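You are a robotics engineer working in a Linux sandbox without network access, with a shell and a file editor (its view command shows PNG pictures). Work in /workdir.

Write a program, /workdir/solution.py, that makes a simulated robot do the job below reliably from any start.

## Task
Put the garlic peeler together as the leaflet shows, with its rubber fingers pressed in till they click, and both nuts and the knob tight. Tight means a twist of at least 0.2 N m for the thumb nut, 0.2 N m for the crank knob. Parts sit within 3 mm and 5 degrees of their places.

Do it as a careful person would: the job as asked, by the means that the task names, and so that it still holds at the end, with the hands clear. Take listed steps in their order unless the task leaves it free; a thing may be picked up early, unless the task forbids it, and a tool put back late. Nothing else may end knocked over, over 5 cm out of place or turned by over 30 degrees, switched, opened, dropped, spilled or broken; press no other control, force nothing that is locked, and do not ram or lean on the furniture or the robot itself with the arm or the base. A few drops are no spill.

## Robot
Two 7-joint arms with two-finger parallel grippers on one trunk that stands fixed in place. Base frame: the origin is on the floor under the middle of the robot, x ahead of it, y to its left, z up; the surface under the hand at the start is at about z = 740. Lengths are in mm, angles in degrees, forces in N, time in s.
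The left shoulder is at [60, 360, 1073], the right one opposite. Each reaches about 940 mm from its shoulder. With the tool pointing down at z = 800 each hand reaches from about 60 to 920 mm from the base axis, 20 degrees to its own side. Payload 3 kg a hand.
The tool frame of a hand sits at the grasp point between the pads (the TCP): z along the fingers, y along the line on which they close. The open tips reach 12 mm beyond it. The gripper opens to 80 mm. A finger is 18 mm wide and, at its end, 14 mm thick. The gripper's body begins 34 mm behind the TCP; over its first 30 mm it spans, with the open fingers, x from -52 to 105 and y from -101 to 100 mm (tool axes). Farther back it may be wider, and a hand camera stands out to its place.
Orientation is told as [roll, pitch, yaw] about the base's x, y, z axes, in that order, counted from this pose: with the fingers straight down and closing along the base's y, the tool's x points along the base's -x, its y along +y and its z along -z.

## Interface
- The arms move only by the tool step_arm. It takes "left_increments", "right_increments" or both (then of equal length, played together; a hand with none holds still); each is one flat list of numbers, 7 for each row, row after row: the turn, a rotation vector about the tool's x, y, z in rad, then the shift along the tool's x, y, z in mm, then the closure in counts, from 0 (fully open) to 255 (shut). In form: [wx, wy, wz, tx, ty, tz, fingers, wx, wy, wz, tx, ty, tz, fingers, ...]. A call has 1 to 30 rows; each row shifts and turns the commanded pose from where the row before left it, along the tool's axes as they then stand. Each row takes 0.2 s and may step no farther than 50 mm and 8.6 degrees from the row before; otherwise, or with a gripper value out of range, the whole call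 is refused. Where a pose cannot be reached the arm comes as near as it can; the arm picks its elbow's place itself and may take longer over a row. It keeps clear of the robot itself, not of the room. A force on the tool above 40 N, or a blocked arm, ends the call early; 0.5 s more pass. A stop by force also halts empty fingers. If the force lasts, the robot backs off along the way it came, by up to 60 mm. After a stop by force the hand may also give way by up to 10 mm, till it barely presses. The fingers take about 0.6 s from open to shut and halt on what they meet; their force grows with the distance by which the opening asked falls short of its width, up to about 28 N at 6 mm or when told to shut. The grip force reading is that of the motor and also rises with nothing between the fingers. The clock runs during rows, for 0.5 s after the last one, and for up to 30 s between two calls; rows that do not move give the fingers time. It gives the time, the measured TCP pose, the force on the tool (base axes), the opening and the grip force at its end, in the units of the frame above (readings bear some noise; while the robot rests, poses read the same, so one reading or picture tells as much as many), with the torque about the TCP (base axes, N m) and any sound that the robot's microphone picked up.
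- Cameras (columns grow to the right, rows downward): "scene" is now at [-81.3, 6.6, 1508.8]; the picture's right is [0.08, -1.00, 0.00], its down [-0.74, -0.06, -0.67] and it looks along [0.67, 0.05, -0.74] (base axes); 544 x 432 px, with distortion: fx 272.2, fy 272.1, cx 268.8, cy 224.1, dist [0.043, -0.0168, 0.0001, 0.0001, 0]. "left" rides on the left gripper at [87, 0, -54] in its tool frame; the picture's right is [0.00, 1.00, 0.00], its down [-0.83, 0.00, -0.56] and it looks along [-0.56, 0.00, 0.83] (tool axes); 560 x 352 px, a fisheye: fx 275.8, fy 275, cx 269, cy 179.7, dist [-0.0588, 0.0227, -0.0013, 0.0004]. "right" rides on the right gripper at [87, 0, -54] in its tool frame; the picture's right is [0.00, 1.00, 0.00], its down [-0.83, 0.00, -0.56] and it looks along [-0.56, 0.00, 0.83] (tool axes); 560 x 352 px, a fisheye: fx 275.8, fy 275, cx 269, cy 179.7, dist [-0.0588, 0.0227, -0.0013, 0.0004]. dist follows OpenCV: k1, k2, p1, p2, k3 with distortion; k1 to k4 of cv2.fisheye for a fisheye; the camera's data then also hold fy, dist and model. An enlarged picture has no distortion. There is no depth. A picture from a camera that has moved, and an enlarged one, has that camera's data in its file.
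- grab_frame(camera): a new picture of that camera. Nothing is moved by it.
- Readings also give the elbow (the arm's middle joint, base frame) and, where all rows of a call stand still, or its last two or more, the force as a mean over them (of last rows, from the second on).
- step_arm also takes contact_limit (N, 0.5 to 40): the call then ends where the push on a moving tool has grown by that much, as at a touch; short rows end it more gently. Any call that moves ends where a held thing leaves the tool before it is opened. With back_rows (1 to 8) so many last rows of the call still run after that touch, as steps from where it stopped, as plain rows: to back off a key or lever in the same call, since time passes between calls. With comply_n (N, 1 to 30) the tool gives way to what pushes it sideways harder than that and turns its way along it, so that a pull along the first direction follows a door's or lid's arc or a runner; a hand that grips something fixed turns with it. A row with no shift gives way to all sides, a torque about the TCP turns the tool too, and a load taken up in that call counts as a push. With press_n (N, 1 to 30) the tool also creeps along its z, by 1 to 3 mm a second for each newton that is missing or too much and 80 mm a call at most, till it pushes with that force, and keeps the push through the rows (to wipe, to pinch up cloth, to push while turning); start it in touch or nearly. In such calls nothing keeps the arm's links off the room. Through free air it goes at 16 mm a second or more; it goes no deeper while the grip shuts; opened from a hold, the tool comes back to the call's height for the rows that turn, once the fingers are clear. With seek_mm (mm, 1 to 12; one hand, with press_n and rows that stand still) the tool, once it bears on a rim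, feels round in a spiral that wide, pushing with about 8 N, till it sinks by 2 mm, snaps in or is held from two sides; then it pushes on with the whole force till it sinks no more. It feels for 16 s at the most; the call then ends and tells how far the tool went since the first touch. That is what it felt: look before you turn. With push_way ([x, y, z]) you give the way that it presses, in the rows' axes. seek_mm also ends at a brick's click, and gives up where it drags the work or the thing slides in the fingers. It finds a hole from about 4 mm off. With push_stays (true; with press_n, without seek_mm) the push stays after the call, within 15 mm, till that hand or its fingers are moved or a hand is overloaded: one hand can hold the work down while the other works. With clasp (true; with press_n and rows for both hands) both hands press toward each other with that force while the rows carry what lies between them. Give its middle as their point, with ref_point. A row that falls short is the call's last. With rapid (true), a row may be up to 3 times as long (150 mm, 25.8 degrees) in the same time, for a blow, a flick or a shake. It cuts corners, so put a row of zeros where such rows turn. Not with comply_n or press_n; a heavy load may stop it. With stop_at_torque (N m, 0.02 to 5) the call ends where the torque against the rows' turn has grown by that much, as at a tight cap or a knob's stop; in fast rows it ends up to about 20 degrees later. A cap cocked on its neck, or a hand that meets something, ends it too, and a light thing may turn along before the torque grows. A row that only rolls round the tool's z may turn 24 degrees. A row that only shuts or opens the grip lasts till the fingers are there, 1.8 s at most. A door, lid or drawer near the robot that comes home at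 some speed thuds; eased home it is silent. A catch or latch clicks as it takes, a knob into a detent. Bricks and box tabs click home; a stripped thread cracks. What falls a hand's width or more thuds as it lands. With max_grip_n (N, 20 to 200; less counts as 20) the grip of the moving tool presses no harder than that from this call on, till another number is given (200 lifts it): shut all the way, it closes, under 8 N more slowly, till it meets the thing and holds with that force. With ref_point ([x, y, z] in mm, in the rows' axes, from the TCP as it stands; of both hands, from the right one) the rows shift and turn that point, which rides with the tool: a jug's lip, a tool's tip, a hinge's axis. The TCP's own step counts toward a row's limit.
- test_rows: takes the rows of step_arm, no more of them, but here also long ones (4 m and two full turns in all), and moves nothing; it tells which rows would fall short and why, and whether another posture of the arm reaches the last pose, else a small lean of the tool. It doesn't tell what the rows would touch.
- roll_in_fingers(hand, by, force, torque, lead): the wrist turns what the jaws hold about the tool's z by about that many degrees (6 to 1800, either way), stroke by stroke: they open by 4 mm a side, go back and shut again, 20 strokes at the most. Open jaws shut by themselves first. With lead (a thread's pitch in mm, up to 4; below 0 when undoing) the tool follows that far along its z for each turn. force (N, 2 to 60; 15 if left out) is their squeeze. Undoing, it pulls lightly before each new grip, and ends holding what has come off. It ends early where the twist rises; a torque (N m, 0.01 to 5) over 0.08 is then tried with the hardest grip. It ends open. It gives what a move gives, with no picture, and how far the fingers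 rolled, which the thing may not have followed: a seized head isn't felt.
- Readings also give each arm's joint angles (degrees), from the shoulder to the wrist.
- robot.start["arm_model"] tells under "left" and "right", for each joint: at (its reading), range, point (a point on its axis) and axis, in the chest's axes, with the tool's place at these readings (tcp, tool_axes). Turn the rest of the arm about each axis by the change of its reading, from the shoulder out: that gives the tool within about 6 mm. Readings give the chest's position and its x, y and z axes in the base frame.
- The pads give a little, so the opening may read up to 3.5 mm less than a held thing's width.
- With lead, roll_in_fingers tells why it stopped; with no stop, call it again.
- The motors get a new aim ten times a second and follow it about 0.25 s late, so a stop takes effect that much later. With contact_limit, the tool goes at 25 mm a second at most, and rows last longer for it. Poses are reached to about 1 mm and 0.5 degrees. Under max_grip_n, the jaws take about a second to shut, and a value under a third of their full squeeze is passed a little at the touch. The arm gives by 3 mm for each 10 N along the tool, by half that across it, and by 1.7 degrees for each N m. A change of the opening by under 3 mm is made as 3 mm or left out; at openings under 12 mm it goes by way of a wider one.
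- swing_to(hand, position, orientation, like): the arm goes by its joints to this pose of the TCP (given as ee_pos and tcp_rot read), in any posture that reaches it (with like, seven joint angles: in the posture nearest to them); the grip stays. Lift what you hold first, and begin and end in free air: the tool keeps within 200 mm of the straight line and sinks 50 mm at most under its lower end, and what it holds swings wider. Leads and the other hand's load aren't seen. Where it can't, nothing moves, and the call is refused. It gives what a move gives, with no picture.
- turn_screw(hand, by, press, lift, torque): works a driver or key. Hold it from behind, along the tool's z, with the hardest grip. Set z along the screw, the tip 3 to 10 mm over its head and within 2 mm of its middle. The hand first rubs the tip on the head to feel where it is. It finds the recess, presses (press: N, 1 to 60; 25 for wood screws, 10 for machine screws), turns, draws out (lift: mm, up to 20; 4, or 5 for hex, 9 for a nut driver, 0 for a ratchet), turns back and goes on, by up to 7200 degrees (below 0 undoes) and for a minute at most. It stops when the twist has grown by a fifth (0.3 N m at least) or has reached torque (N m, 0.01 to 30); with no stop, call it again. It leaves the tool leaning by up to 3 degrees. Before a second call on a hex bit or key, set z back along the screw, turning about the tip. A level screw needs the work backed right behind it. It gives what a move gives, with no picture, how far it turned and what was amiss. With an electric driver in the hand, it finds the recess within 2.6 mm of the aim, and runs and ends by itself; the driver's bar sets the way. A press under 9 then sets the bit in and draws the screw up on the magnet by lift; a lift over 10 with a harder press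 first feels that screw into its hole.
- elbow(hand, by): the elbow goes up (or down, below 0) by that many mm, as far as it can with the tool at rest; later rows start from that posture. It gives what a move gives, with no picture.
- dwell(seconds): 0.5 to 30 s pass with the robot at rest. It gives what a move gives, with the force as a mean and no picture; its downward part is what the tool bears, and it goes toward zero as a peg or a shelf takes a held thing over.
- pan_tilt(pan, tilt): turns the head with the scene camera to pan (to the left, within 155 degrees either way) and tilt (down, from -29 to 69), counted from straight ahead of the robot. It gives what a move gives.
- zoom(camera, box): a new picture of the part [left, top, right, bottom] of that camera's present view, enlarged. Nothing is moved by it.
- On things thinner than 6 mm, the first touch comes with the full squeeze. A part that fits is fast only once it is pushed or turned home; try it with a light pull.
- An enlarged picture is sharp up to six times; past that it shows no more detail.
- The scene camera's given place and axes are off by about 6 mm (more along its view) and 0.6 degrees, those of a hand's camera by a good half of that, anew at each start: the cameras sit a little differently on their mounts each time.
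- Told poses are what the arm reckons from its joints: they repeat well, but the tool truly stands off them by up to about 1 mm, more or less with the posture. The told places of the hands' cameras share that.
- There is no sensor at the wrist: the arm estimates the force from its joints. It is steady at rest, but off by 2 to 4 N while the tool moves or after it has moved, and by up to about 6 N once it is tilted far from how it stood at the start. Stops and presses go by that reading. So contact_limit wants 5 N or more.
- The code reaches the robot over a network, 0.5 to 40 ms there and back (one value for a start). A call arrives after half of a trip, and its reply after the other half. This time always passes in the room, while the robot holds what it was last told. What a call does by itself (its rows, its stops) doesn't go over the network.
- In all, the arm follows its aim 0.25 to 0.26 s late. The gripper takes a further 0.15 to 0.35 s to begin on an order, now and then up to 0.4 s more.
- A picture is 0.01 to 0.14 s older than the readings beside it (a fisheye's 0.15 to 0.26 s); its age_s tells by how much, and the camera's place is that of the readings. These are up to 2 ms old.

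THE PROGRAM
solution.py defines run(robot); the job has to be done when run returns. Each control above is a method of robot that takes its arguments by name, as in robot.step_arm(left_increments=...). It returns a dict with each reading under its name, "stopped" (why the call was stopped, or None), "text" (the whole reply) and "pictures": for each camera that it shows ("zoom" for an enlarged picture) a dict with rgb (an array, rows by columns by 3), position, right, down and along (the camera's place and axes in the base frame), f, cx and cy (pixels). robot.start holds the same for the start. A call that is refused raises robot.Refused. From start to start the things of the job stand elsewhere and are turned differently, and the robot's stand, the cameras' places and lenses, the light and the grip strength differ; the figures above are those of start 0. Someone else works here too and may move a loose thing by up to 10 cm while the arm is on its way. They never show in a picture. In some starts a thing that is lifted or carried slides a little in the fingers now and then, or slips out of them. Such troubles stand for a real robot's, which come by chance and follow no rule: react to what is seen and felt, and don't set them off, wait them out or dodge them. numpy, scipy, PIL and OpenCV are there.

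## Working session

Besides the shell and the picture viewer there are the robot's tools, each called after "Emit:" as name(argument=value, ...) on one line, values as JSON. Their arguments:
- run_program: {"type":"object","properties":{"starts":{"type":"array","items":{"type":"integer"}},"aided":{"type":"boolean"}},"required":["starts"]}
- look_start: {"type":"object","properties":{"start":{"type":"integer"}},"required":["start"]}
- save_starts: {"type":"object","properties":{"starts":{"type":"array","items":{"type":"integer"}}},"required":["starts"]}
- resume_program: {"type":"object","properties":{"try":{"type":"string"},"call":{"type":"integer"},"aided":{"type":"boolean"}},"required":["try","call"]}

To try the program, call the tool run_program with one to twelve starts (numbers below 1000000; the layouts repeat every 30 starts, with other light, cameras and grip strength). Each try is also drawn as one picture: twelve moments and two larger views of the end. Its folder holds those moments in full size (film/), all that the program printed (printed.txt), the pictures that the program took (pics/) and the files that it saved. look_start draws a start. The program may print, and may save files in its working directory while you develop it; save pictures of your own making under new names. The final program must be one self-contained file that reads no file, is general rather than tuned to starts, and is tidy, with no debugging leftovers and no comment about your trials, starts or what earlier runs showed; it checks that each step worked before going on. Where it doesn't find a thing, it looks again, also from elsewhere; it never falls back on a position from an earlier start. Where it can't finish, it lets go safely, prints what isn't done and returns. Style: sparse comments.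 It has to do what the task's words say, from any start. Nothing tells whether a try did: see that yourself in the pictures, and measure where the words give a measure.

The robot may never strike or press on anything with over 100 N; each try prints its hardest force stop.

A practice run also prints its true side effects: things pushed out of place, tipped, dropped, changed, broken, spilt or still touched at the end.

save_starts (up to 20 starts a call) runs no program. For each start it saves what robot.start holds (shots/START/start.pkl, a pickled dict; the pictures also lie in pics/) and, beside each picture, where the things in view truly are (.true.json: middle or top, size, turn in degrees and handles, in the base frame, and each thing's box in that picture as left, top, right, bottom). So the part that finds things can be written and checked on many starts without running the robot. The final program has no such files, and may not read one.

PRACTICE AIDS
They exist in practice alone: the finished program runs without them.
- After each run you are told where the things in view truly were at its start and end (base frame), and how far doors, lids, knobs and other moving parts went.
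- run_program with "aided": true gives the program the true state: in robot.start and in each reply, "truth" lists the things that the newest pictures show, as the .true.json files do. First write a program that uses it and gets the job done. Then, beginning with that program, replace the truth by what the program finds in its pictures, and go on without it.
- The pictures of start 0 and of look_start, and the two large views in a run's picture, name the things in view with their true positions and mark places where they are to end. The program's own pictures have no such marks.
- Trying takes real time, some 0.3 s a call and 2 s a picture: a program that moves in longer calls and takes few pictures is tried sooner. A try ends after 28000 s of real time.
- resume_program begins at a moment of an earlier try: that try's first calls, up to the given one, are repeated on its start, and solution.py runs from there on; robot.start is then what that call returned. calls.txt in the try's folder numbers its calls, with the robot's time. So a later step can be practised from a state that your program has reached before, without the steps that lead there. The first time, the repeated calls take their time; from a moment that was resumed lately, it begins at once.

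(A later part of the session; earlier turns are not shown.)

```bash
cd /workdir && cat src/c_survey.py src/d_arm.py
```

```text
# ---------------------------------------------------------------- finding things on the table

TABLE_TOP = (3.0, 3.0, 0.3, 0.01, 0.01, 10.0)
# colours, the height at which they show, and the patch they make: half length, half width, radius, bore
PATCHES = {
    'base': (('red',), 8, 115, 70, 0, 0),
    'bar': (('red',), 17, 113, 23, 0, 0),
    'block': (('wood',), 12, 90, 45, 0, 0),
    'rotor': (('white',), 8, 0, 0, 62, 0),
    'pan': (('grey',), 22, 0, 0, 77, 0),
    'drum': (('blue',), 70, 0, 0, 70, 63),
    'finger': (('orange',), 7, 12, 0, 7.5, 0),
    'knob': (('yellow',), 10, 0, 0, 15, 0),
    'bush': (('brass',), 11, 0, 0, 15, 0),
    'nut': (('black',), 8, 0, 0, 14, 0),
    'crank': (('wood',), 30, 0, 0, 12, 0),
}


def tones(image):
    """Logarithmic brightness, redness and blueness."""
    r, g, b = np.moveaxis(np.log(image + 4), -1, 0)
    return np.stack([g, r - g, b - g], -1)


def table_tone(views):
    seen = np.vstack([tones(view.image[::6, ::6]).reshape(-1, 3) for view in views])
    green = -seen[:, 1] - seen[:, 2]
    green[(seen[:, 1] > 0) | (seen[:, 2] > 0.06)] = -1
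    return np.median(seen[green >= min(0.2, np.percentile(green, 90))], 0)


def colour_masks(image, table):
    light, red, blue = np.moveaxis(tones(image) - table, -1, 0)
    plain = (red > 0.11) & (red < 0.33) & (blue > -0.08) & (blue < 0.3)
    golden = (red > 0.15) & (red < 0.56) & (blue < -0.55)
    return {
        'table': (np.abs(red) < 0.1) & (np.abs(blue) < 0.1) & (light > -0.55),
        'white': plain & (light > 0.12),
        'grey': plain & (light <= 0.12) & (light > -0.72),
        'black': (light <= -0.72) & (red > 0.05) & (red < 0.33) & (blue > -0.05),
        'red': (red > 0.8) & (blue > -0.2),
        'orange': (red > 0.63) & (blue < -0.3),
        'wood': (red > 0.36) & (red <= 0.63) & (blue < -0.14) & (blue > -0.45),
        'yellow': golden & (light > -0.15),
        'brass': golden & (light <= 0.05),
        'blue': (red < -0.2) & (blue > 0.35),
    }


class Chart:
    """The colours of several views, laid out on the table as seen from above."""
    STEP, FAR, LEFT, SIZE = 2.0, 1060.0, 800.0, (800, 470)

    def __init__(self, views):
        self.views = views
        tone = table_tone(views)
        self.masks = [colour_masks(view.image, tone) for view in views]
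        for view, masks in zip(views, self.masks):
            for cover in view.blind:
                self.blank(masks, cover[0], masks, 12)
        self.bare = self.level(['table'], 0) > 0.5
        wide = cv2.findNonZero(cv2.morphologyEx(self.bare.astype(np.uint8), cv2.MORPH_OPEN, np.ones((21, 21))))
        self.table = np.zeros(self.SIZE[::-1], np.uint8)
        if wide is not None:
            cv2.fillConvexPoly(self.table, cv2.convexHull(wide), 1)

    @staticmethod
    def blank(masks, hull, colours, margin):
        area = np.zeros(masks['table'].shape, np.uint8)
        corners = hull.round().clip(-3000, 3000).astype(np.int32)
        cv2.fillConvexPoly(area, corners, 1)
        cv2.polylines(area, [corners], True, 1, int(2 * margin + 1))
        for colour in colours:
            masks[colour] &= area == 0

    def points(self, cells, height):
        cells = np.asarray(cells, float)
        return np.stack(np.broadcast_arrays(self.FAR - self.STEP * cells[..., 1],
                                            self.LEFT - self.STEP * cells[..., 0], TABLE + height), -1)

    def on_table(self, points):
        cells = ((self.FAR, self.LEFT) - points[:, :2]) / self.STEP
        return self.table[tuple(cells.clip(0, np.subtract(self.table.shape, 1)).astype(int).T)].all()

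    def level(self, colours, height):
        origin, across, down = self.points([(0, 0), (1, 0), (0, 1)], height)
        out = np.zeros(self.SIZE[::-1], np.float32)
        for view, masks in zip(self.views, self.masks):
            K = np.array([[view.f, 0, view.centre[0]], [0, view.f, view.centre[1]], [0, 0, 1]])
            H = K @ view.pose[:3, :3].T @ np.column_stack([across - origin, down - origin, origin - view.pose[:3, 3]])
            mask = cv2.blur(np.any([masks[c] for c in colours], 0).astype(np.float32), (3, 3))
            out = np.maximum(out, cv2.warpPerspective(mask, H, self.SIZE, flags=cv2.WARP_INVERSE_MAP | 1))
        return out

    def erase(self, thing, spare=()):
        margin = 14 if thing.kind == 'leaflet' else 3
        for view, masks in zip(self.views, self.masks):
            for solid in thing.solids if thing.kind in ('base', 'leaflet') else [thing.cloud]:
                hull, _, near, _ = view.cover(apply(thing.pose, solid))
                if near > 20 and view.shows(hull):
                    self.blank(masks, hull, set(masks) - set(spare), margin * view.scale(thing.place))

    def leaflet(self):
        """The leaflet stands on the long near edge of the biggest white patch at the back."""
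        white = cv2.morphologyEx(self.level(['white', 'grey'], 1), cv2.MORPH_OPEN, np.ones((2, 2)))
        white = cv2.morphologyEx(white * cv2.dilate(self.level(['white'], 1), np.ones((9, 9))), cv2.MORPH_CLOSE,
                                 np.ones((5, 5)))
        white = cv2.morphologyEx(white, cv2.MORPH_OPEN, np.ones((13, 13)))
        patches = cv2.findContours((white > 0.5).astype(np.uint8), cv2.RETR_EXTERNAL, cv2.CHAIN_APPROX_SIMPLE)[0]
        for patch in sorted(patches, key=cv2.contourArea, reverse=True):
            corners = self.points(cv2.approxPolyDP(cv2.convexHull(patch), 4, True)[:, 0], 0)
            edges = [(a, b) for a, b in sides(corners) if abs(b[1] - a[1]) > 200]
            if edges and corners[:, 0].min() > 500:
                a, b = min(edges, key=lambda edge: edge[0][0] + edge[1][0])
                return Thing('leaflet', flat(*(a + b) / 2, wrap(bearing(b - a) + 90, 180)) @ turn('y', 28))
        return None

    def peak(self, kind):
        """Where the colours fill the kind's patch best, and how well."""
        colours, height, hx, hy, r, bore = PATCHES[kind]
        mask = self.level(colours, height)
        half = int((np.hypot(hx, hy) + r + 12) / self.STEP)
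        x, y = -self.STEP * np.mgrid[-half:half + 1, -half:half + 1]
        best = (0.0, np.zeros(3), 0.0)
        for yaw in np.arange(0, 180 if hx else 1, 6):
            c, s = np.cos(np.radians(yaw)), np.sin(np.radians(yaw))
            d = corner_distance(np.abs(c * x + s * y) - hx, np.abs(c * y - s * x) - hy) - r
            d = np.maximum(d, bore - np.hypot(x, y)) if bore else d
            patch, band = d <= 0, (d > 3) & (d < 10)
            score = cv2.filter2D(mask, -1, patch / patch.sum() - 0.7 * band / band.sum(), borderType=0)
            _, top, _, cell = cv2.minMaxLoc(score * cv2.erode(self.table, np.ones((7, 7))))
            best = max(best, (top, self.points(cell, 0), yaw), key=lambda b: b[0])
        return best

    def clearest(self, point):
        def off_centre(view):
            size = np.array(view.rgb.shape[1::-1])
            uv = view.project(point[None])
            return np.abs(uv / size - 0.5).max() + 1 - view.unhidden(point[None], uv)[0]
        return min(self.views, key=off_centre)

    def find(self, kind, things):
        """The best likeness of this kind that is not yet accounted for."""
        fill, (x, y, _), yaw = self.peak(kind)
        if fill < (0.2 if kind == 'finger' else 0.4):
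            return None
        shape, fits = SHAPES[kind], []
        sweep = {60: 30, 360: 180}.get(shape.period, 7) if PATCHES[kind][2] == 0 else 7
        on_rails = kind == 'bar' and all(norm(t.place[:2] - (x, y)) < 20 for t in things if t.kind == 'rails')
        if kind == 'bar' and not on_rails:
            x, y = (x, y) + 0.015 * np.subtract((x, y), self.views[0].pose[:2, 3])
        for a in (0, 180) if kind in ('finger', 'block') else (0,):
            T = resting(kind, x, y, yaw + a) @ shift(-HANDLE * (kind == 'crank'), 0, 12 * on_rails)
            view = self.clearest(np.array([x, y, TABLE + 10]))
            fits.append(locate(view, shape, T, 9, sweep, TABLE_TOP, shift(x, y, TABLE)))
        thing = Thing(kind, max(fits, key=lambda fit: fit[1])[0])
        self.account(thing)
        return thing

    def account(self, thing):
        small = ['orange', 'yellow', 'brass'] if thing.radius > 50 and not thing.fitted else []
        for part in [thing] + belongings(thing):
            self.erase(part, small + ['black'] * (thing.kind == 'drum'))


def belongings(thing):
    """What stands with a thing as it is laid out."""
    if thing.kind == 'block':
        return [Thing('shaft', thing.pose @ flat(SHAFT_HOLE, 0, 5.3))]
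    if thing.kind == 'bar' and not thing.fitted:
        return [Thing('rails', thing.pose @ shift(z=-12))]
    return []


# ---------------------------------------------------------------- moving

def facing(yaw, pitch=0.0, roll=0.0):
    return turn('z', yaw) @ turn('y', pitch) @ turn('x', roll) @ np.diag([-1.0, 1.0, -1.0, 1.0])


def crust(low, high, step):
    axes = [np.linspace(a, b, int((b - a) / step) + 2) for a, b in zip(low, high)]
    grid = np.stack(np.meshgrid(*axes), -1).reshape(-1, 3)
    return grid[((grid == low) | (grid == high)).any(1)]


PALM = np.vstack([crust((-22, -101, -64), (22, 101, -34), 7), crust((-32, -101, -100), (32, 101, -64), 9),
                  crust((-53, -19, -88), (-22, 19, -42), 7), crust((22, -24, -90), (105, 24, -34), 7),
                  crust((-50, -95, -160), (50, 95, -100), 14), crust((-60, -60, -300), (60, 60, -160), 25)])
PALM_IN_VIEW = oblong(200, 100, 50) + (0, 137, 0)
JAW = np.vstack([crust((-9, 0, -8), (9, 14, 12), 4), crust((-10.5, 0, -34), (10.5, 24, -12), 5)])


def jaws(opening):
    return [(JAW + (0, opening / 2, 0)) * (1, side, 1) for side in (1, -1)]


class Cell:
    """The robot and what is known of the table before it."""

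    def __init__(self, robot):
        self.robot = robot
        self.reading = robot.start
        self.things = []
        self.snapped = False
        self.luck = np.random.default_rng(0)
        self.scene = Camera('scene')
        self.arms = [Arm(self, 'left'), Arm(self, 'right')]

    def call(self, control, **arguments):
        self.reading = getattr(self.robot, control)(**arguments)
        self.snapped |= 'snap' in self.reading['text'].partition('heard:')[2]
        return self.reading

    def zoom(self, camera, low, high):
        reply = self.robot.zoom(camera=camera.name, box=[float(v) for v in (*low, *high)])
        return reply['pictures']['zoom']

    def all(self, kind):
        return [thing for thing in self.things if thing.kind == kind]

    def gap(self, points, ignore=()):
        """The distance from the points to the nearest thing, up to 30."""
        gap = 30.0
        low, high = points.min(0), points.max(0)
        for thing in self.things:
            first, last = thing.bounds + [[-max(gap, 0)], [max(gap, 0)]]
            if thing not in ignore and (low < last).all() and (high > first).all():
                near = points[((points > first) & (points < last)).all(1)]
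                gap = min(gap, thing.distance(near).min()) if len(near) else gap
        return gap

    def clearance(self, tool, opening, ignore=()):
        palm, tips = apply(tool, PALM), apply(tool, np.vstack(jaws(opening)))
        if tips[:, 2].min() < TABLE + 0.5:
            return -1.0
        return min(self.gap(palm, ignore) - 2, palm[:, 2].min() - TABLE, self.gap(tips, ignore))


class Arm:
    def __init__(self, cell, side):
        self.cell, self.side = cell, side
        self.sign = 1 if side == 'left' else -1
        start = cell.robot.start
        model = start['arm_model'][side]
        self.lens = start['pictures'][side]
        self.camera = Camera(side)
        self.eyes = [inv(self.pose) @ camera_pose(self.lens)]
        self.zero, self.limits, self.axes = (np.array(model[k], float) for k in ('at', 'range', 'axis'))
        self.pivots = np.array(model['point']) + start['chest position']
        self.home = self.aim = self.pose
        self.counts = 0
        self.load = self.hold = None
        self.girth = 0.0
        self.parked = False
        self.shunned = []

    def read(self, name):
        return self.cell.reading[f'{self.side}_{name}']

    @property
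    def pose(self):
        roll, pitch, yaw = self.read('tcp_rot')
        return shift(*self.read('ee_pos')) @ facing(yaw, pitch, roll)

    @property
    def width(self):
        return self.read('grip_width')

    @property
    def other(self):
        return self.cell.arms[self.side == 'left']

    @property
    def eye(self):
        return np.mean(self.eyes, 0)

    def coordinates(self, T):
        """Radius and azimuth from the shoulder, height, tilt, and the wrist's twist from mid-range."""
        x, y, _ = T[:3, 3] - self.pivots[0]
        axis = np.cross(T[:3, 2], UP)
        tilt = axis / max(norm(axis), 1e-9) * (180 - lean(T))
        azimuth = bearing((x, y))
        twist = wrap(bearing(-(spin(-tilt) @ T)[:3, 0]) - azimuth + 45 * self.sign)
        return np.array([np.hypot(x, y), azimuth, T[2, 3], tilt[0], tilt[1], twist])

    def from_coordinates(self, c):
        x, y, _ = self.pivots[0] + turn('z', c[1])[:3, 0] * c[0]
        return shift(x, y, c[2]) @ spin([c[3], c[4], 0]) @ facing(c[5] + c[1] - 45 * self.sign)

    def chain(self, q):
        """The tool's pose, the joints' axes and points on them."""
        links = np.array([spin(vector) for vector in self.axes * (q - self.zero)[:, None]])
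        links[:, :3, 3] = self.pivots - np.einsum('kij,kj->ki', links[:, :3, :3], self.pivots)
        for k in range(1, 7):
            links[k] = links[k - 1] @ links[k]
        axes, pivots = np.einsum('kij,nkj->nki', links[:, :3, :3], np.array([self.axes, self.pivots]))
        return links[6] @ self.home, axes, pivots + links[:, :3, 3]

    def strain(self, goal):
        """How near its limits the arm is in a pose: 0 at ease, infinite out of reach."""
        radius, azimuth, _, _, _, twist = self.coordinates(goal)
        across = max(0, -self.sign * azimuth - 57) / 10
        if abs(twist) > 155 or across > 1 or norm(apply(goal, (0, 0, -207)) - self.pivots[0]) > 815:
            return np.inf
        failures = sum(norm(T[:3, 3] - goal[:3, 3]) < gap and angle_between(T, goal) < angle
                       for T, gap, angle in self.shunned)
        strain = 0.2 * (twist / 150) ** 2 + across ** 2 + 1.5 * failures
        q = np.array([-self.sign * azimuth, (radius - 520) / 6, 0, 200 - radius / 6, 0, 55, self.sign * twist - 45])
        weights = np.array([1, 1, 0.1, 1, 1, 1, 1])
        for _ in range(16):
            T, axes, pivots = self.chain(q)
            error = np.concatenate([goal[:3, 3] - T[:3, 3], 200 * rotation_vector(goal @ inv(T))])
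            if norm(error) < 1:
                room = np.abs(self.limits.T - q).min(0) - (0, 0, 0, 30, 0, 0, 0) * np.array(q[3] < 90)
                return strain + np.sum(np.square(np.maximum(0, 1 - room / 35)))
            J = np.vstack([np.cross(axes, T[:3, 3] - pivots).T, 200 * axes.T])
            step = np.degrees(weights * (J.T @ np.linalg.solve(J * weights @ J.T + 30 * np.eye(6), error)))
            q = np.clip(q + step / max(1, np.abs(step).max() / 25), self.limits[:, 0] + 5, self.limits[:, 1] - 5)
        return np.inf

    def play(self, poses, rest=0, **options):
        """Runs through the poses; tells whether it got to the end."""
        self.parked = False
        poses = list(poses)
        poses += [poses[-1] if poses else self.aim] * rest
        for k in range(0, len(poses), 30):
            rows = []
            for T in poses[k:k + 30]:
                step, self.aim = inv(self.aim) @ T, T
                rows += [*rotation_vector(step), *step[:3, 3], self.counts]
            reply = self.cell.call('step_arm', **{self.side + '_increments': [float(v) for v in rows]}, **options)
            if reply['stopped']:
                self.aim = self.pose
            self.check_load()
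            if reply['stopped']:
                return False
        return True

    def check_load(self):
        if self.load:
            self.load.pose = self.pose @ self.hold
            if self.width < 0.3 * self.girth - 1.5 or 'left the tool' in (self.cell.reading['stopped'] or ''):
                thing, self.load = self.load, None
                raise Lost(thing, 'slipped out of the fingers')

    def arc(self, start, goal, stride):
        a, b = self.coordinates(start), self.coordinates(goal)
        d = b - a
        length = np.hypot(norm(d[[0, 2]]), np.radians(d[1]) * max(a[0], b[0]))
        count = int(max(length / stride, np.hypot(norm(d[3:5]), d[1] + d[5]) / 7.5)) + 1
        return [self.from_coordinates(a + d * (k + 1) / count) for k in range(count)]

    def slide(self, way, stride=20.0, rest=2, **options):
        count = int(norm(way) / stride) + 1
        return self.play([shift(*np.multiply(way, (k + 1) / count)) @ self.aim for k in range(count)], rest, **options)

    def glide(self, goal, stride=20.0, rest=3, **options):
        self.aim = self.pose
        return self.play(self.arc(self.aim, goal, stride), rest, **options)

    def withdraw(self, distance):
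        self.slide(-self.pose[:3, 2] * 30, 8, 0)
        self.slide(-self.pose[:3, 2] * (distance - 30), 40, 0)

    def press(self, force):
        if self.slide((0, 0, -6 - force / 2), 1.5, contact_limit=force):
            self.slide(self.pose[:3, 3] - self.aim[:3, 3])

    def twist(self):
        """Turns what lies between the jaws clockwise, until it is firm or the jaws slip; returns the torque."""
        start, counts, torque = self.pose, self.counts, 0.0
        self.shut()
        for _ in range(7):
            self.play([self.aim @ turn('z', a) for a in (5, 10)], 2)
            torque = max(torque, self.read('moment')[2])
            if torque > 0.38:
                break
        self.counts = counts
        self.play([], 1)
        self.glide(start)
        return torque

    def trim(self, goal, point=(0, 0, 0)):
        """Works off what the joints' friction leaves of the way to the goal."""
        for limit in (0.35, 0.5, 0.7):
            error = apply(goal, point) - apply(self.pose, point)
            if norm(error[:2]) < limit and abs(error[2]) < 1.2:
                return
            self.slide(error * 0.8)

    def room(self, tool):
        ignore = [self.load] if self.load else []
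        gap = self.cell.clearance(tool, self.width, ignore)
        if self.load:
            points = apply(tool @ self.hold, self.load.cloud)
            gap = min(gap, self.cell.gap(points, ignore), points[:, 2].min() - TABLE)
        return gap

    def travel(self, goal):
        """Goes to the goal by the lowest way that is clear."""
        if abs(self.read('joint angles')[2]) > 35:
            self.cell.call('elbow', hand=self.side, by=400)
        start = self.aim = self.pose
        routes, detours = [[goal]], []
        for height in np.arange(min(start[2, 3], goal[2, 3]) + 10, 1130, 25):
            a, b = (shift(z=max(0, height - T[2, 3])) @ T for T in (start, goal))
            routes.append([a, b, goal])
            detours.append([a, shift(x=-100) @ a, shift(x=-100) @ b, b, goal])
        for route in routes[:12] + detours[4:]:
            legs = list(zip([start] + route, route))
            checked = legs if len(legs) == 1 else legs[1:-1]
            need = min(22 if self.load else 14, 0.7 * self.room(checked[0][0]), 0.7 * self.room(checked[-1][1]))
            if (need > 6 or len(legs) == 1) and all(self.room(T) > max(need, 3)
                                                    for a, b in checked for T in self.arc(a, b, 20)):
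                break
        else:
            raise Trouble(f'the {self.side} arm has no clear way')
        path = []
        for a, b in legs:
            if norm(a - b) > 0.01:
                path += self.arc(a, b, 36 if self.load else 46) + [b]
        if self.load and len(path) > 2:
            path[-2:] = self.arc(path[-3], goal, 12)
        free = self.play(path, 3)
        for _ in range(3):
            if norm(self.pose[:3, 3] - goal[:3, 3]) < 3 and angle_between(self.pose, goal) < 1.5:
                return
            free = free and self.glide(goal)
        self.shunned.append((goal, 60, 25))
        raise Trouble(f'the {self.side} arm ' + ('falls short' if free else 'was stopped on its way'))

    def park(self):
        if not self.parked:
            self.travel(shift(250, 700 * self.sign, 1100) @ facing(30 * self.sign))
            self.parked = True

    def open(self, opening, wait=True):
        self.load = None
        self.counts = int(round(255 * (1 - max(opening, 14) / 80)))
        if wait:
            self.play([], 1)

    def shut(self):
        self.counts = 255
        self.play([], 1)
        self.play([], 2)
        self.girth = self.width

    def view(self, picture, tool, subject):
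        blind = [apply(tool, jaw) for jaw in jaws(self.width)] + [apply(tool @ self.eye, PALM_IN_VIEW)]
        if self.load and self.load is not subject:
            blind += [apply(tool @ self.hold, solid) for solid in self.load.solids]
        if not self.other.parked:
            blind += [apply(self.other.pose, jaw) for jaw in jaws(self.other.width)]
        screens = [apply(thing.pose, solid) for thing in self.cell.things for solid in thing.solids
                   if thing not in (subject, self.load) and thing.kind != 'leaflet' and subject is not self.load]
        return View(picture, self.camera, blind, screens)

    def preview(self, tool, subject):
        right, down, along, position = (tool @ self.eye)[:3].T
        picture = dict(rgb=np.zeros((70, 130, 3)), position=position, right=right, down=down, along=along,
                       f=44.0, cx=65.0, cy=35.0)
        return self.view(picture, tool, subject)

    def look(self, points, margin, subject):
        """An enlarged picture of the points."""
        lens = self.lens
        v = apply(inv(self.pose @ self.eye), points)
        r = np.maximum(norm(v[:, :2], axis=1), 1e-6)
        theta = np.minimum(np.arctan2(r, v[:, 2]), 1.3)
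        bent = theta * np.polyval([*lens['dist'][::-1], 1], theta ** 2)
        uv = (lens['cx'], lens['cy']) + lens['f'] * v[:, :2] * (bent / r)[:, None]
        size = np.array(lens['rgb'].shape[1::-1])
        uv = np.clip(uv, (50, 0), size - (50, 0))
        half = max(47, np.ptp(uv, axis=0).max() / 2 + margin * lens['f'] / norm(v, axis=1).mean())
        half = np.minimum(half, size / 2 - (50, 0))
        middle = np.clip((uv.min(0) + uv.max(0)) / 2, half, size - half)
        picture = self.cell.zoom(self.camera, middle - half, middle + half)
        self.eyes.append(inv(self.pose) @ camera_pose(picture))
        tool = camera_pose(picture) @ inv(self.eye)
        return self.view(picture, tool, subject), tool
```

```bash
cd /workdir && cat src/e_plan.py src/f_job.py
```

```text
# ---------------------------------------------------------------- choosing grips

Grip = namedtuple('Grip', 'tool width cost')
Plan = namedtuple('Plan', 'arm grip pose goal cost')
PLAY = 10.0
AWAY = shift()


def pinches(x, z, width, yaws=(0,), pitches=(0, 15, -12, 30), frame=np.eye(4), cost=0.0):
    rise = {p: 12 * np.cos(np.radians(p)) + 9 * np.sin(np.radians(abs(p))) - 12 for p in pitches}
    return [Grip(frame @ shift(x, 0, z + rise[p]) @ facing(yaw, p), width, cost + abs(p) / 25)
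            for yaw in yaws for p in pitches]


def finger_pinches():
    """Across a lying finger or by its ends, also askew."""
    grips = []
    for skew in (0, 15, -15, 30, -30):
        width = 15 / np.cos(np.radians(skew)) + 18 * np.tan(np.radians(abs(skew)))
        for x in (0, 7, -7) if skew else (0, 7, -7, 13):
            grips += pinches(x, 6.1, width, (skew, skew + 180), (0, 15, -12, 30, 42), LYING,
                             abs(skew) / 12 + abs(x) / 20)
    for skew in (0, 9, -9, 18, -18, 27, -27):
        for aside in (0, 3, -3) if abs(skew) < 20 else (0,):
            grips += pinches(aside, 6.1, 40, (0, 180), (0, 15, -12, 30), LYING @ turn('z', 90 + skew),
                             0.3 + abs(skew) / 10 + abs(aside) / 5)
    return grips


GRIPS = {
    'pan': [Grip(shift(0, 75.6 * s, 20.5) @ facing(0, 0, -17 * s), 1.5, 0) for s in (1, -1)],
    'rotor': pinches(0, 26, 28, range(0, 60, 10)),
    'finger': pinches(-9, 6.1, 14, pitches=(0,), frame=LYING),
    'shaft': pinches(0, 59, 14, (0, 15, 30, 45), (0, 15, -12)),
    'drum': [Grip(shift(0, 67.1 * s, 71.5) @ facing(0, 44), 4.7, 0) for s in (1, -1)],
    'bar': [grip for x in (0, 20, -20, 40, -40) for grip in pinches(x, 13, 38, cost=abs(x) / 50)],
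    'nut': pinches(0, 15.5, 27, pitches=(0,)),
    'bush': pinches(0, 24, 28),
    'crank': pinches(3, 13.7, 25.2, pitches=(0, -12)),
    'knob': pinches(0, 15.5, 27, pitches=(0,)),
}
# further grips that serve only to bring a part to a better place
SHIFTING_GRIPS = {
    'finger': finger_pinches(),
    'nut': pinches(0, 14, 28, (0, 15, 30, 45), (0, 15, -12, 30, 42), cost=0.2),
    'bush': pinches(0, 20, 28, pitches=(42,)),
    'crank': pinches(20, 13.7, 24, (0,), (0, -12)) + pinches(3, 13.7, 25.2, (0, 180), (15, 30))
             + pinches(HANDLE, 40, 22, range(0, 360, 30), cost=1.5),
    'knob': pinches(0, 15, 28, (0, 15, 30, 45), (0, 15, -12, 30, 42), cost=0.2),
}
UPRIGHT_FINGER = Grip(shift(z=35) @ turn('x', 180), 14, 0)
SYMMETRY = {'pan': 15, 'rotor': 60, 'finger': 360, 'shaft': 60, 'drum': 15, 'bar': 180, 'nut': 60,
            'bush': 15, 'crank': 360, 'knob': 60}


def any_grip(thing):
    return GRIPS[thing.kind] + SHIFTING_GRIPS.get(thing.kind, [])


def turned(T, step):
    return [T @ turn('z', a) for a in range(0, 360, step)]


def suppose(poses, question, *arguments):
    """The answer to a question if things had other poses."""
    actual = {thing: thing.pose for thing in poses}
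    for thing, pose in poses.items():
        thing.pose = pose
    answer = question(*arguments)
    for thing, pose in actual.items():
        thing.pose = pose
    return answer


def effort(arm, tool, opening, thing, rise):
    """The cost of coming straight down to a pose, to take the thing or with the thing in hand."""
    gap = 30.0
    for z in (0, 12, 28, 50, 80, 120):
        gap = min(gap, arm.cell.clearance(shift(z=z) @ tool, opening, [thing]))
        if gap < 1:
            return np.inf
    return max(arm.strain(tool), arm.strain(shift(z=rise) @ tool)) + 3 / gap


def easiest(arm, poses, grip, thing, rise=100, bound=np.inf):
    best = (bound, None)
    for strain, T in sorted(((arm.strain(T @ grip.tool), T) for T in poses), key=lambda pair: pair[0]):
        if strain + 0.1 >= best[0]:
            break
        best = min(best, (effort(arm, T @ grip.tool, grip.width + PLAY, thing, rise), T), key=lambda pair: pair[0])
    return best


def choose(arms, thing, goals, grips, rise=100):
    """The best arm and grip for bringing a thing to one of the goals, or just for lifting it."""
    best = Plan(None, None, None, None, np.inf)
    poses = turned(thing.pose, SYMMETRY[thing.kind])
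    for grip in sorted(grips, key=lambda grip: grip.cost):
        for arm in arms:
            bound = best.cost - grip.cost - 0.1
            if bound < 0.15:
                return best
            pick, pose = easiest(arm, poses, grip, thing, bound=bound)
            if pose is None:
                continue
            place, goal = easiest(arm, goals, grip, thing, rise, bound + 0.1 - pick) if goals else (0.1, pose)
            if goal is not None:
                best = Plan(arm, grip, pose, goal, pick + place + grip.cost)
    return best if best.arm else None


def viewpoint(arm, tool, subject, shape, T):
    """A clear pose, turned like the tool, from which the camera sees the shape well and steeply."""
    centre, points = apply(T, shape.centre), apply(T, shape.points[::3])
    least = max(135, 2.3 * shape.radius)
    best = (np.inf, None)
    for extra, slant, aside in product((0, 35, 75, 130), (0, 12, 24), (0, 20, -20, 32, -32)):
        cost = extra / 250 + slant / 80 + abs(aside) / 120
        if cost >= best[0]:
            continue
        distance = least + extra
        angle = min(np.degrees(np.arctan(shape.radius / distance)) + 6 + slant, 45)
        ray = (turn('x', aside) @ turn('y', -angle))[:3, 2]
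        U = shift(*(centre - apply(tool, arm.eye[:3, 3] + distance * ray))) @ tool
        cost += arm.strain(U) / 3
        if cost < best[0] and arm.room(U) > 12:
            view = arm.preview(U, subject)
            cost += 2 * (1 - view.unhidden(points, view.project(points)).mean())
            best = min(best, (cost, U), key=lambda pair: pair[0])
    if best[1] is None:
        raise Trouble(f'there is no place from which to look at the {subject.kind}')
    return best[1]


# ---------------------------------------------------------------- finding, taking and putting down

COUNTS = {'finger': 6, 'nut': 2}
FOUND = 0.45


class Workbench(Cell):
    def first(self, kind):
        if not self.all(kind):
            raise Trouble(f'the {kind} is not to be seen')
        return self.all(kind)[0]

    def loose(self, kinds=GRIPS):
        return [thing for thing in self.things if thing.kind in kinds and not thing.fitted]

    def missing(self):
        return [kind for kind in PATCHES for _ in range(COUNTS.get(kind, 1) - len(self.all(kind)))]

    def scene_views(self):
        for arm in self.arms:
            arm.park()
        self.call('pan_tilt', pan=3, tilt=50)
        self.call('dwell', seconds=0.5)
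        whole = View(self.robot.grab_frame(camera='scene')['pictures']['scene'], self.scene)
        views = []
        for xs in ((190, 560), (540, 980)):
            for ys in ((-660, -180), (-200, 280), (260, 740)):
                uv = whole.project([(x, y, z) for x in xs for y in ys for z in (TABLE, TABLE + 60)])
                low, high = np.maximum(uv.min(0) - 2, 0), np.minimum(uv.max(0) + 2, whole.rgb.shape[1::-1])
                views.append(View(self.zoom(self.scene, low, high), self.scene))
        return views

    def take_stock(self, views):
        """Renews what is known of the loose things."""
        self.top = Chart(views)
        self.things = [thing for thing in self.things if thing.fitted]
        self.things += filter(None, [self.top.leaflet()])
        self.add_missing(self.top)

    def add_missing(self, chart):
        for thing in self.things:
            chart.account(thing)
        for kind in self.missing():
            thing = chart.find(kind, self.things)
            if thing:
                thing.riders = [part for part in belongings(thing) if not self.all(part.kind)]
                self.things += [thing] + thing.riders

    def look_around(self):
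        """Searches with the hands' cameras for what the head's camera has not found."""
        for arm in self.arms:
            for x, y in ((720, 200), (440, 200), (440, 440), (720, 440)):
                centre = np.array([x, y * arm.sign, TABLE])
                tool = facing(0, -25)
                tool = shift(*(centre - (tool @ arm.eye @ shift(z=340))[:3, 3])) @ tool
                if self.missing() and arm.strain(tool) < 1.5 and arm.room(tool) > 25:
                    arm.travel(tool)
                    self.add_missing(Chart([arm.look(centre[None], 400, None)[0]]))
            arm.park()

    def survey(self):
        self.take_stock(self.scene_views())
        self.look_around()

    def get_bearings(self):
        """Finds everything, and the errors in the three cameras' mounts."""
        views = self.scene_views()
        self.take_stock(views)
        marks = sorted([self.first('rotor'), self.first('block')], key=lambda thing: -thing.place[1])
        marks.append(self.first('base'))
        seen = [(self.top.clearest(thing.place), thing.shape, thing.pose) for thing in marks]
        for arm, thing in zip(self.arms, marks):
            self.calibrate_hand(arm, thing)
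            if arm.sign * marks[2].place[1] >= 0:
                self.measure(arm, marks[2], facing(0))
            arm.park()
        misfit, _ = calibrate(self.scene, seen, [thing.pose for thing in marks])
        if misfit > 4:
            raise Trouble('the cameras disagree')
        self.take_stock(views)
        self.first('base').move(resting('base', *marks[2].place[:2], bearing(marks[2].pose[:, 0])))
        self.look_around()

    def calibrate_hand(self, arm, thing):
        sightings = []
        azimuth = arm.coordinates(thing.pose @ facing(0))[1]
        for yaw, pitch in ((60, 0), (0, 25), (-30, 0), (-120, 0)):
            tools = []
            for a, p in product((0, 20, -20), (0, -15, 15, -35)):
                tool = facing(azimuth + (yaw + a) * arm.sign, pitch + p)
                tool = shift(*(thing.place - apply(tool @ arm.eye, (0, 0, 140 + 1.3 * thing.shape.radius)))) @ tool
                if arm.room(tool) > 25:
                    tools.append((arm.strain(tool) + abs(a) / 50 + abs(p) / 40, tool))
            cost, tool = min(tools, key=lambda pair: pair[0], default=(np.inf, None))
            if cost < np.inf:
                arm.travel(tool)
                view, _ = arm.look(apply(thing.pose, thing.shape.points), 14 if sightings else 35, thing)
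                T, share = locate(view, thing.shape, thing.pose, 14 if sightings else 35, 6, (9, 9, 9, 1, 1, 3))
                if share < FOUND:
                    raise Lost(thing, 'is not where it was')
                thing.move(resting(thing.kind, *T[:2, 3], bearing(T[:, 0])))
                sightings.append((view, thing.shape, T))
        if len(sightings) >= 3:
            misfit, T = calibrate(arm.camera, sightings)
            if misfit < 1.5:
                return thing.move(T)
        raise Trouble(f'the {arm.side} camera could not be checked')

    def spot(self, arm, thing, span, sweep, shape=None, offset=np.eye(4), earlier=None):
        """Looks at a thing, or at a mark on it, from where the hand is; an earlier view adds the height."""
        shape = shape or thing.shape
        T = thing.pose @ offset
        view, _ = arm.look(apply(T, shape.points), span + 4, thing)
        lying = lean(T) > 45
        twist = 3.0 if shape.period or lying else 0.01
        frame = shift(*apply(T, shape.centre))
        tries = [T, nudge(frame, (0, 0, 0, 0, 0, 180)) @ T] if lying and not thing.seen else [T]
        tries += [T @ SAGGING] if thing.kind == 'crank' and T[2, 3] > TABLE + 100 else []
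        U, share = max((locate(view, shape, U, span, sweep * (twist > 1), (6, 6, 1, 0.01, 0.01, twist))
                        for U in tries), key=lambda fit: fit[1])
        if share < FOUND:
            raise Lost(thing, 'is not where it was')
        if earlier and norm(apply(U, shape.centre)[:2] - frame[:2, 3]) < 2.5:
            U, _ = refine([earlier, view], shape, U, frame, (6, 6, 3, 0.01, 0.01, twist), 1.5)
        if thing.fitted or thing.kind == 'base':
            U[2, 3] = T[2, 3]
        thing.move(U @ inv(offset))
        thing.seen = True
        return view

    def measure(self, arm, thing, tool, mark=None, offset=np.eye(4)):
        """Goes and looks, with the hand turned like the tool."""
        shape = SHAPES[mark or thing.kind]
        arm.travel(viewpoint(arm, tool, thing, shape, thing.pose @ offset))
        sweep = 30 if shape.period == 60 or thing.kind == 'finger' else 14
        return self.spot(arm, thing, max(12, shape.radius / 4), sweep, shape, offset)

    def take(self, thing, planner):
        """Lifts a thing as the planner says, once it and its close neighbours have been seen from near by."""
        arm, grip, pose, _, _ = required(planner(self.arms), thing)
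        arm.other.park()
        arm.open(grip.width + PLAY, wait=False)
        hand = apply(pose @ grip.tool, np.vstack(jaws(grip.width + PLAY) + [PALM]))
        for other in self.things:
            if other is not thing and other.shape and not other.seen and other.distance(hand).min() < 6:
                self.measure(arm, other, pose @ grip.tool)
        view = self.measure(arm, thing, pose @ grip.tool)
        plan = planner([arm])
        if not plan:
            return None
        grip, thing.pose = plan.grip, plan.pose
        arm.open(grip.width + PLAY, wait=False)
        rise = max(36, thing.bounds[1, 2] + 25 - (thing.pose @ grip.tool)[2, 3])
        arm.travel(shift(z=rise) @ thing.pose @ grip.tool)
        self.spot(arm, thing, 5, 5, earlier=view)
        self.grasp(arm, thing, grip, rise - 10)
        return plan

    def grasp(self, arm, thing, grip, rise):
        tool = thing.pose @ grip.tool
        arm.glide(shift(z=rise) @ tool)
        arm.trim(shift(z=rise) @ tool)
        reached = arm.slide((0, 0, tool[2, 3] - arm.pose[2, 3]), 5, contact_limit=9)
        if reached or arm.pose[2, 3] - tool[2, 3] < 2.5:
            arm.shut()
        if abs(arm.width - grip.width) > 5:
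            arm.shunned.append((tool, 5, 7))
            self.let_go(arm, grip.width + PLAY)
            raise Lost(thing, 'could not be gripped')
        for other in self.things:
            other.riders = [rider for rider in other.riders if rider is not thing]
        for rider in thing.riders:
            rider.fitted = True
        arm.load, arm.hold = thing, inv(arm.pose) @ thing.pose
        thing.origin, thing.riders = thing.pose, []
        arm.slide((0, 0, 25), 6, 0)
        arm.slide((0, 0, 15), 10, 3)

    def check_hold(self, arm):
        """Sees how the part sits in the fingers."""
        thing = arm.load
        view, tool = arm.look(apply(arm.pose @ arm.hold, thing.shape.points), 10, thing)
        twist = 3.0 if thing.shape.period or thing.kind == 'finger' else 1.0
        held = tool @ arm.hold
        fits = [locate(view, thing.shape, held, 3, 3, (3, 2, 0.3, 1, 2, twist), tool)]
        for drop in (0, 8, 16, 24):
            T, share = max(fits, key=lambda fit: fit[1])
            if share < 0.55 or not drop and (share < 0.65 or norm(apply(T - held, thing.shape.centre)) > 2.5):
                fits.append(locate(view, thing.shape, shift(z=-drop) @ held, 6, 18, (4, 4, 1, 1, 1, 6),
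                                   tool @ turn('x', 90)))
        T, share = max(fits, key=lambda fit: fit[1])
        slide = inv(T) @ held
        if share >= FOUND:
            arm.hold = inv(tool) @ T
        if share < FOUND or norm(apply(slide - np.eye(4), inv(arm.hold)[:3, 3])) > 7 or angle_between(T, held) > 12:
            raise Trouble(f'the {thing.kind} has slid in the hand')

    def lower(self, arm, goal, contact):
        """Lowers the load until it is in its place or bears on something."""
        tool = goal @ inv(arm.hold)
        arm.glide(shift(z=contact + 3.5) @ tool, 8)
        arm.trim(shift(z=contact + 3.5) @ tool, arm.hold[:3, 3])
        arm.slide((0, 0, tool[2, 3] - 1.5 - arm.pose[2, 3]), 1.5, contact_limit=9)

    def let_go(self, arm, opening):
        arm.open(opening)
        arm.slide((0, 0, 20), 7, 0)
        arm.slide((0, 0, 25), rest=3)

    def put_down(self, arm, goal):
        thing = arm.load
        arm.travel(shift(z=40) @ goal @ inv(arm.hold))
        self.lower(arm, goal, 30)
        self.let_go(arm, arm.girth + PLAY)
        thing.pose, thing.seen = shift(z=goal[2, 3] - thing.place[2]) @ thing.pose, False

    def put_back(self, arm):
        """Puts the load down where it came from, or else on a free spot."""
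        thing, grip = arm.load, Grip(inv(arm.hold), arm.girth, 0)
        _, goal = easiest(arm, turned(thing.origin, SYMMETRY[thing.kind]), grip, thing)
        for T in self.free_spots(thing) if goal is None else ():
            if thing.kind == 'finger':
                T = shift(z=-3) @ T @ turn('y', -55)
            _, goal = easiest(arm, turned(T, 30 if thing.kind == 'finger' else SYMMETRY[thing.kind]), grip, thing)
            if goal is not None:
                break
        else:
            goal = thing.origin if goal is None else goal
        self.put_down(arm, goal)

    def free_spots(self, thing):
        """Poses on the bare table, the roomiest and handiest first."""
        middle = (thing.cloud.min(0) + thing.cloud.max(0)) / 2
        spots = []
        for yaw in range(0, SYMMETRY[thing.kind], 45) if SYMMETRY[thing.kind] > 60 else (0,):
            T = resting(thing.kind, 0, 0, yaw)
            T = shift(*-apply(T, middle)[:2]) @ T
            area = np.vstack([apply(T, thing.cloud[::2]) * (s, s, 1) for s in (1, 0.6, 0.2)])
            for x in range(300, 721, 30):
                for y in range(-420, 421, 30):
                    gap = self.gap(area + (x, y, 0), [thing])
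                    if gap > 10 and self.top.on_table(ring(thing.radius + 30, TABLE, x, y)):
                        cost = np.hypot(x - 480, y) / 400 + norm(thing.place[:2] - (x, y)) / 800 - gap / 40
                        spots.append((cost + 0.25 * self.luck.random(), shift(x, y) @ T))
        return [T for _, T in sorted(spots, key=lambda spot: spot[0])]

    def set_aside(self, thing, usable):
        """Moves a thing to a free spot at which it is usable."""
        arms = [arm for arm in self.arms if choose([arm], thing, None, any_grip(thing))]
        if not arms:
            return self.make_room(thing)
        for T in self.free_spots(thing)[:150]:
            def planner(arms):
                return choose(arms, thing, turned(T, SYMMETRY[thing.kind]), any_grip(thing))

            then = suppose({thing: T}, usable)
            if then and then.cost < 2 and planner(arms):
                plan = self.take(thing, planner)
                return plan and self.put_down(plan.arm, plan.goal)
        raise Trouble(f'there is no spot for the {thing.kind}')

    def grippable(self, thing):
        return choose(self.arms, thing, None, any_grip(thing))

    def make_room(self, thing):
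        """Moves a neighbour that keeps the hands from a thing."""
        neighbours = sorted(self.loose(), key=lambda other: other.distance(thing.place[None])[0])[1:6]
        for other in sorted(neighbours, key=lambda other: other.kind == 'shaft'):
            if suppose({other: AWAY}, self.grippable, thing) and self.grippable(other):
                return self.set_aside(other, lambda: self.grippable(thing) and self.grippable(other))
        raise Trouble(f'the {thing.kind} is out of reach')


def cheapest(things, planner):
    plans = [(planner(thing), thing) for thing in things]
    return min((pair for pair in plans if pair[0]), key=lambda pair: pair[0].cost, default=(None, None))[1]


def required(plan, thing):
    if not plan:
        raise Trouble(f'the {thing.kind} is out of reach')
    return plan
```

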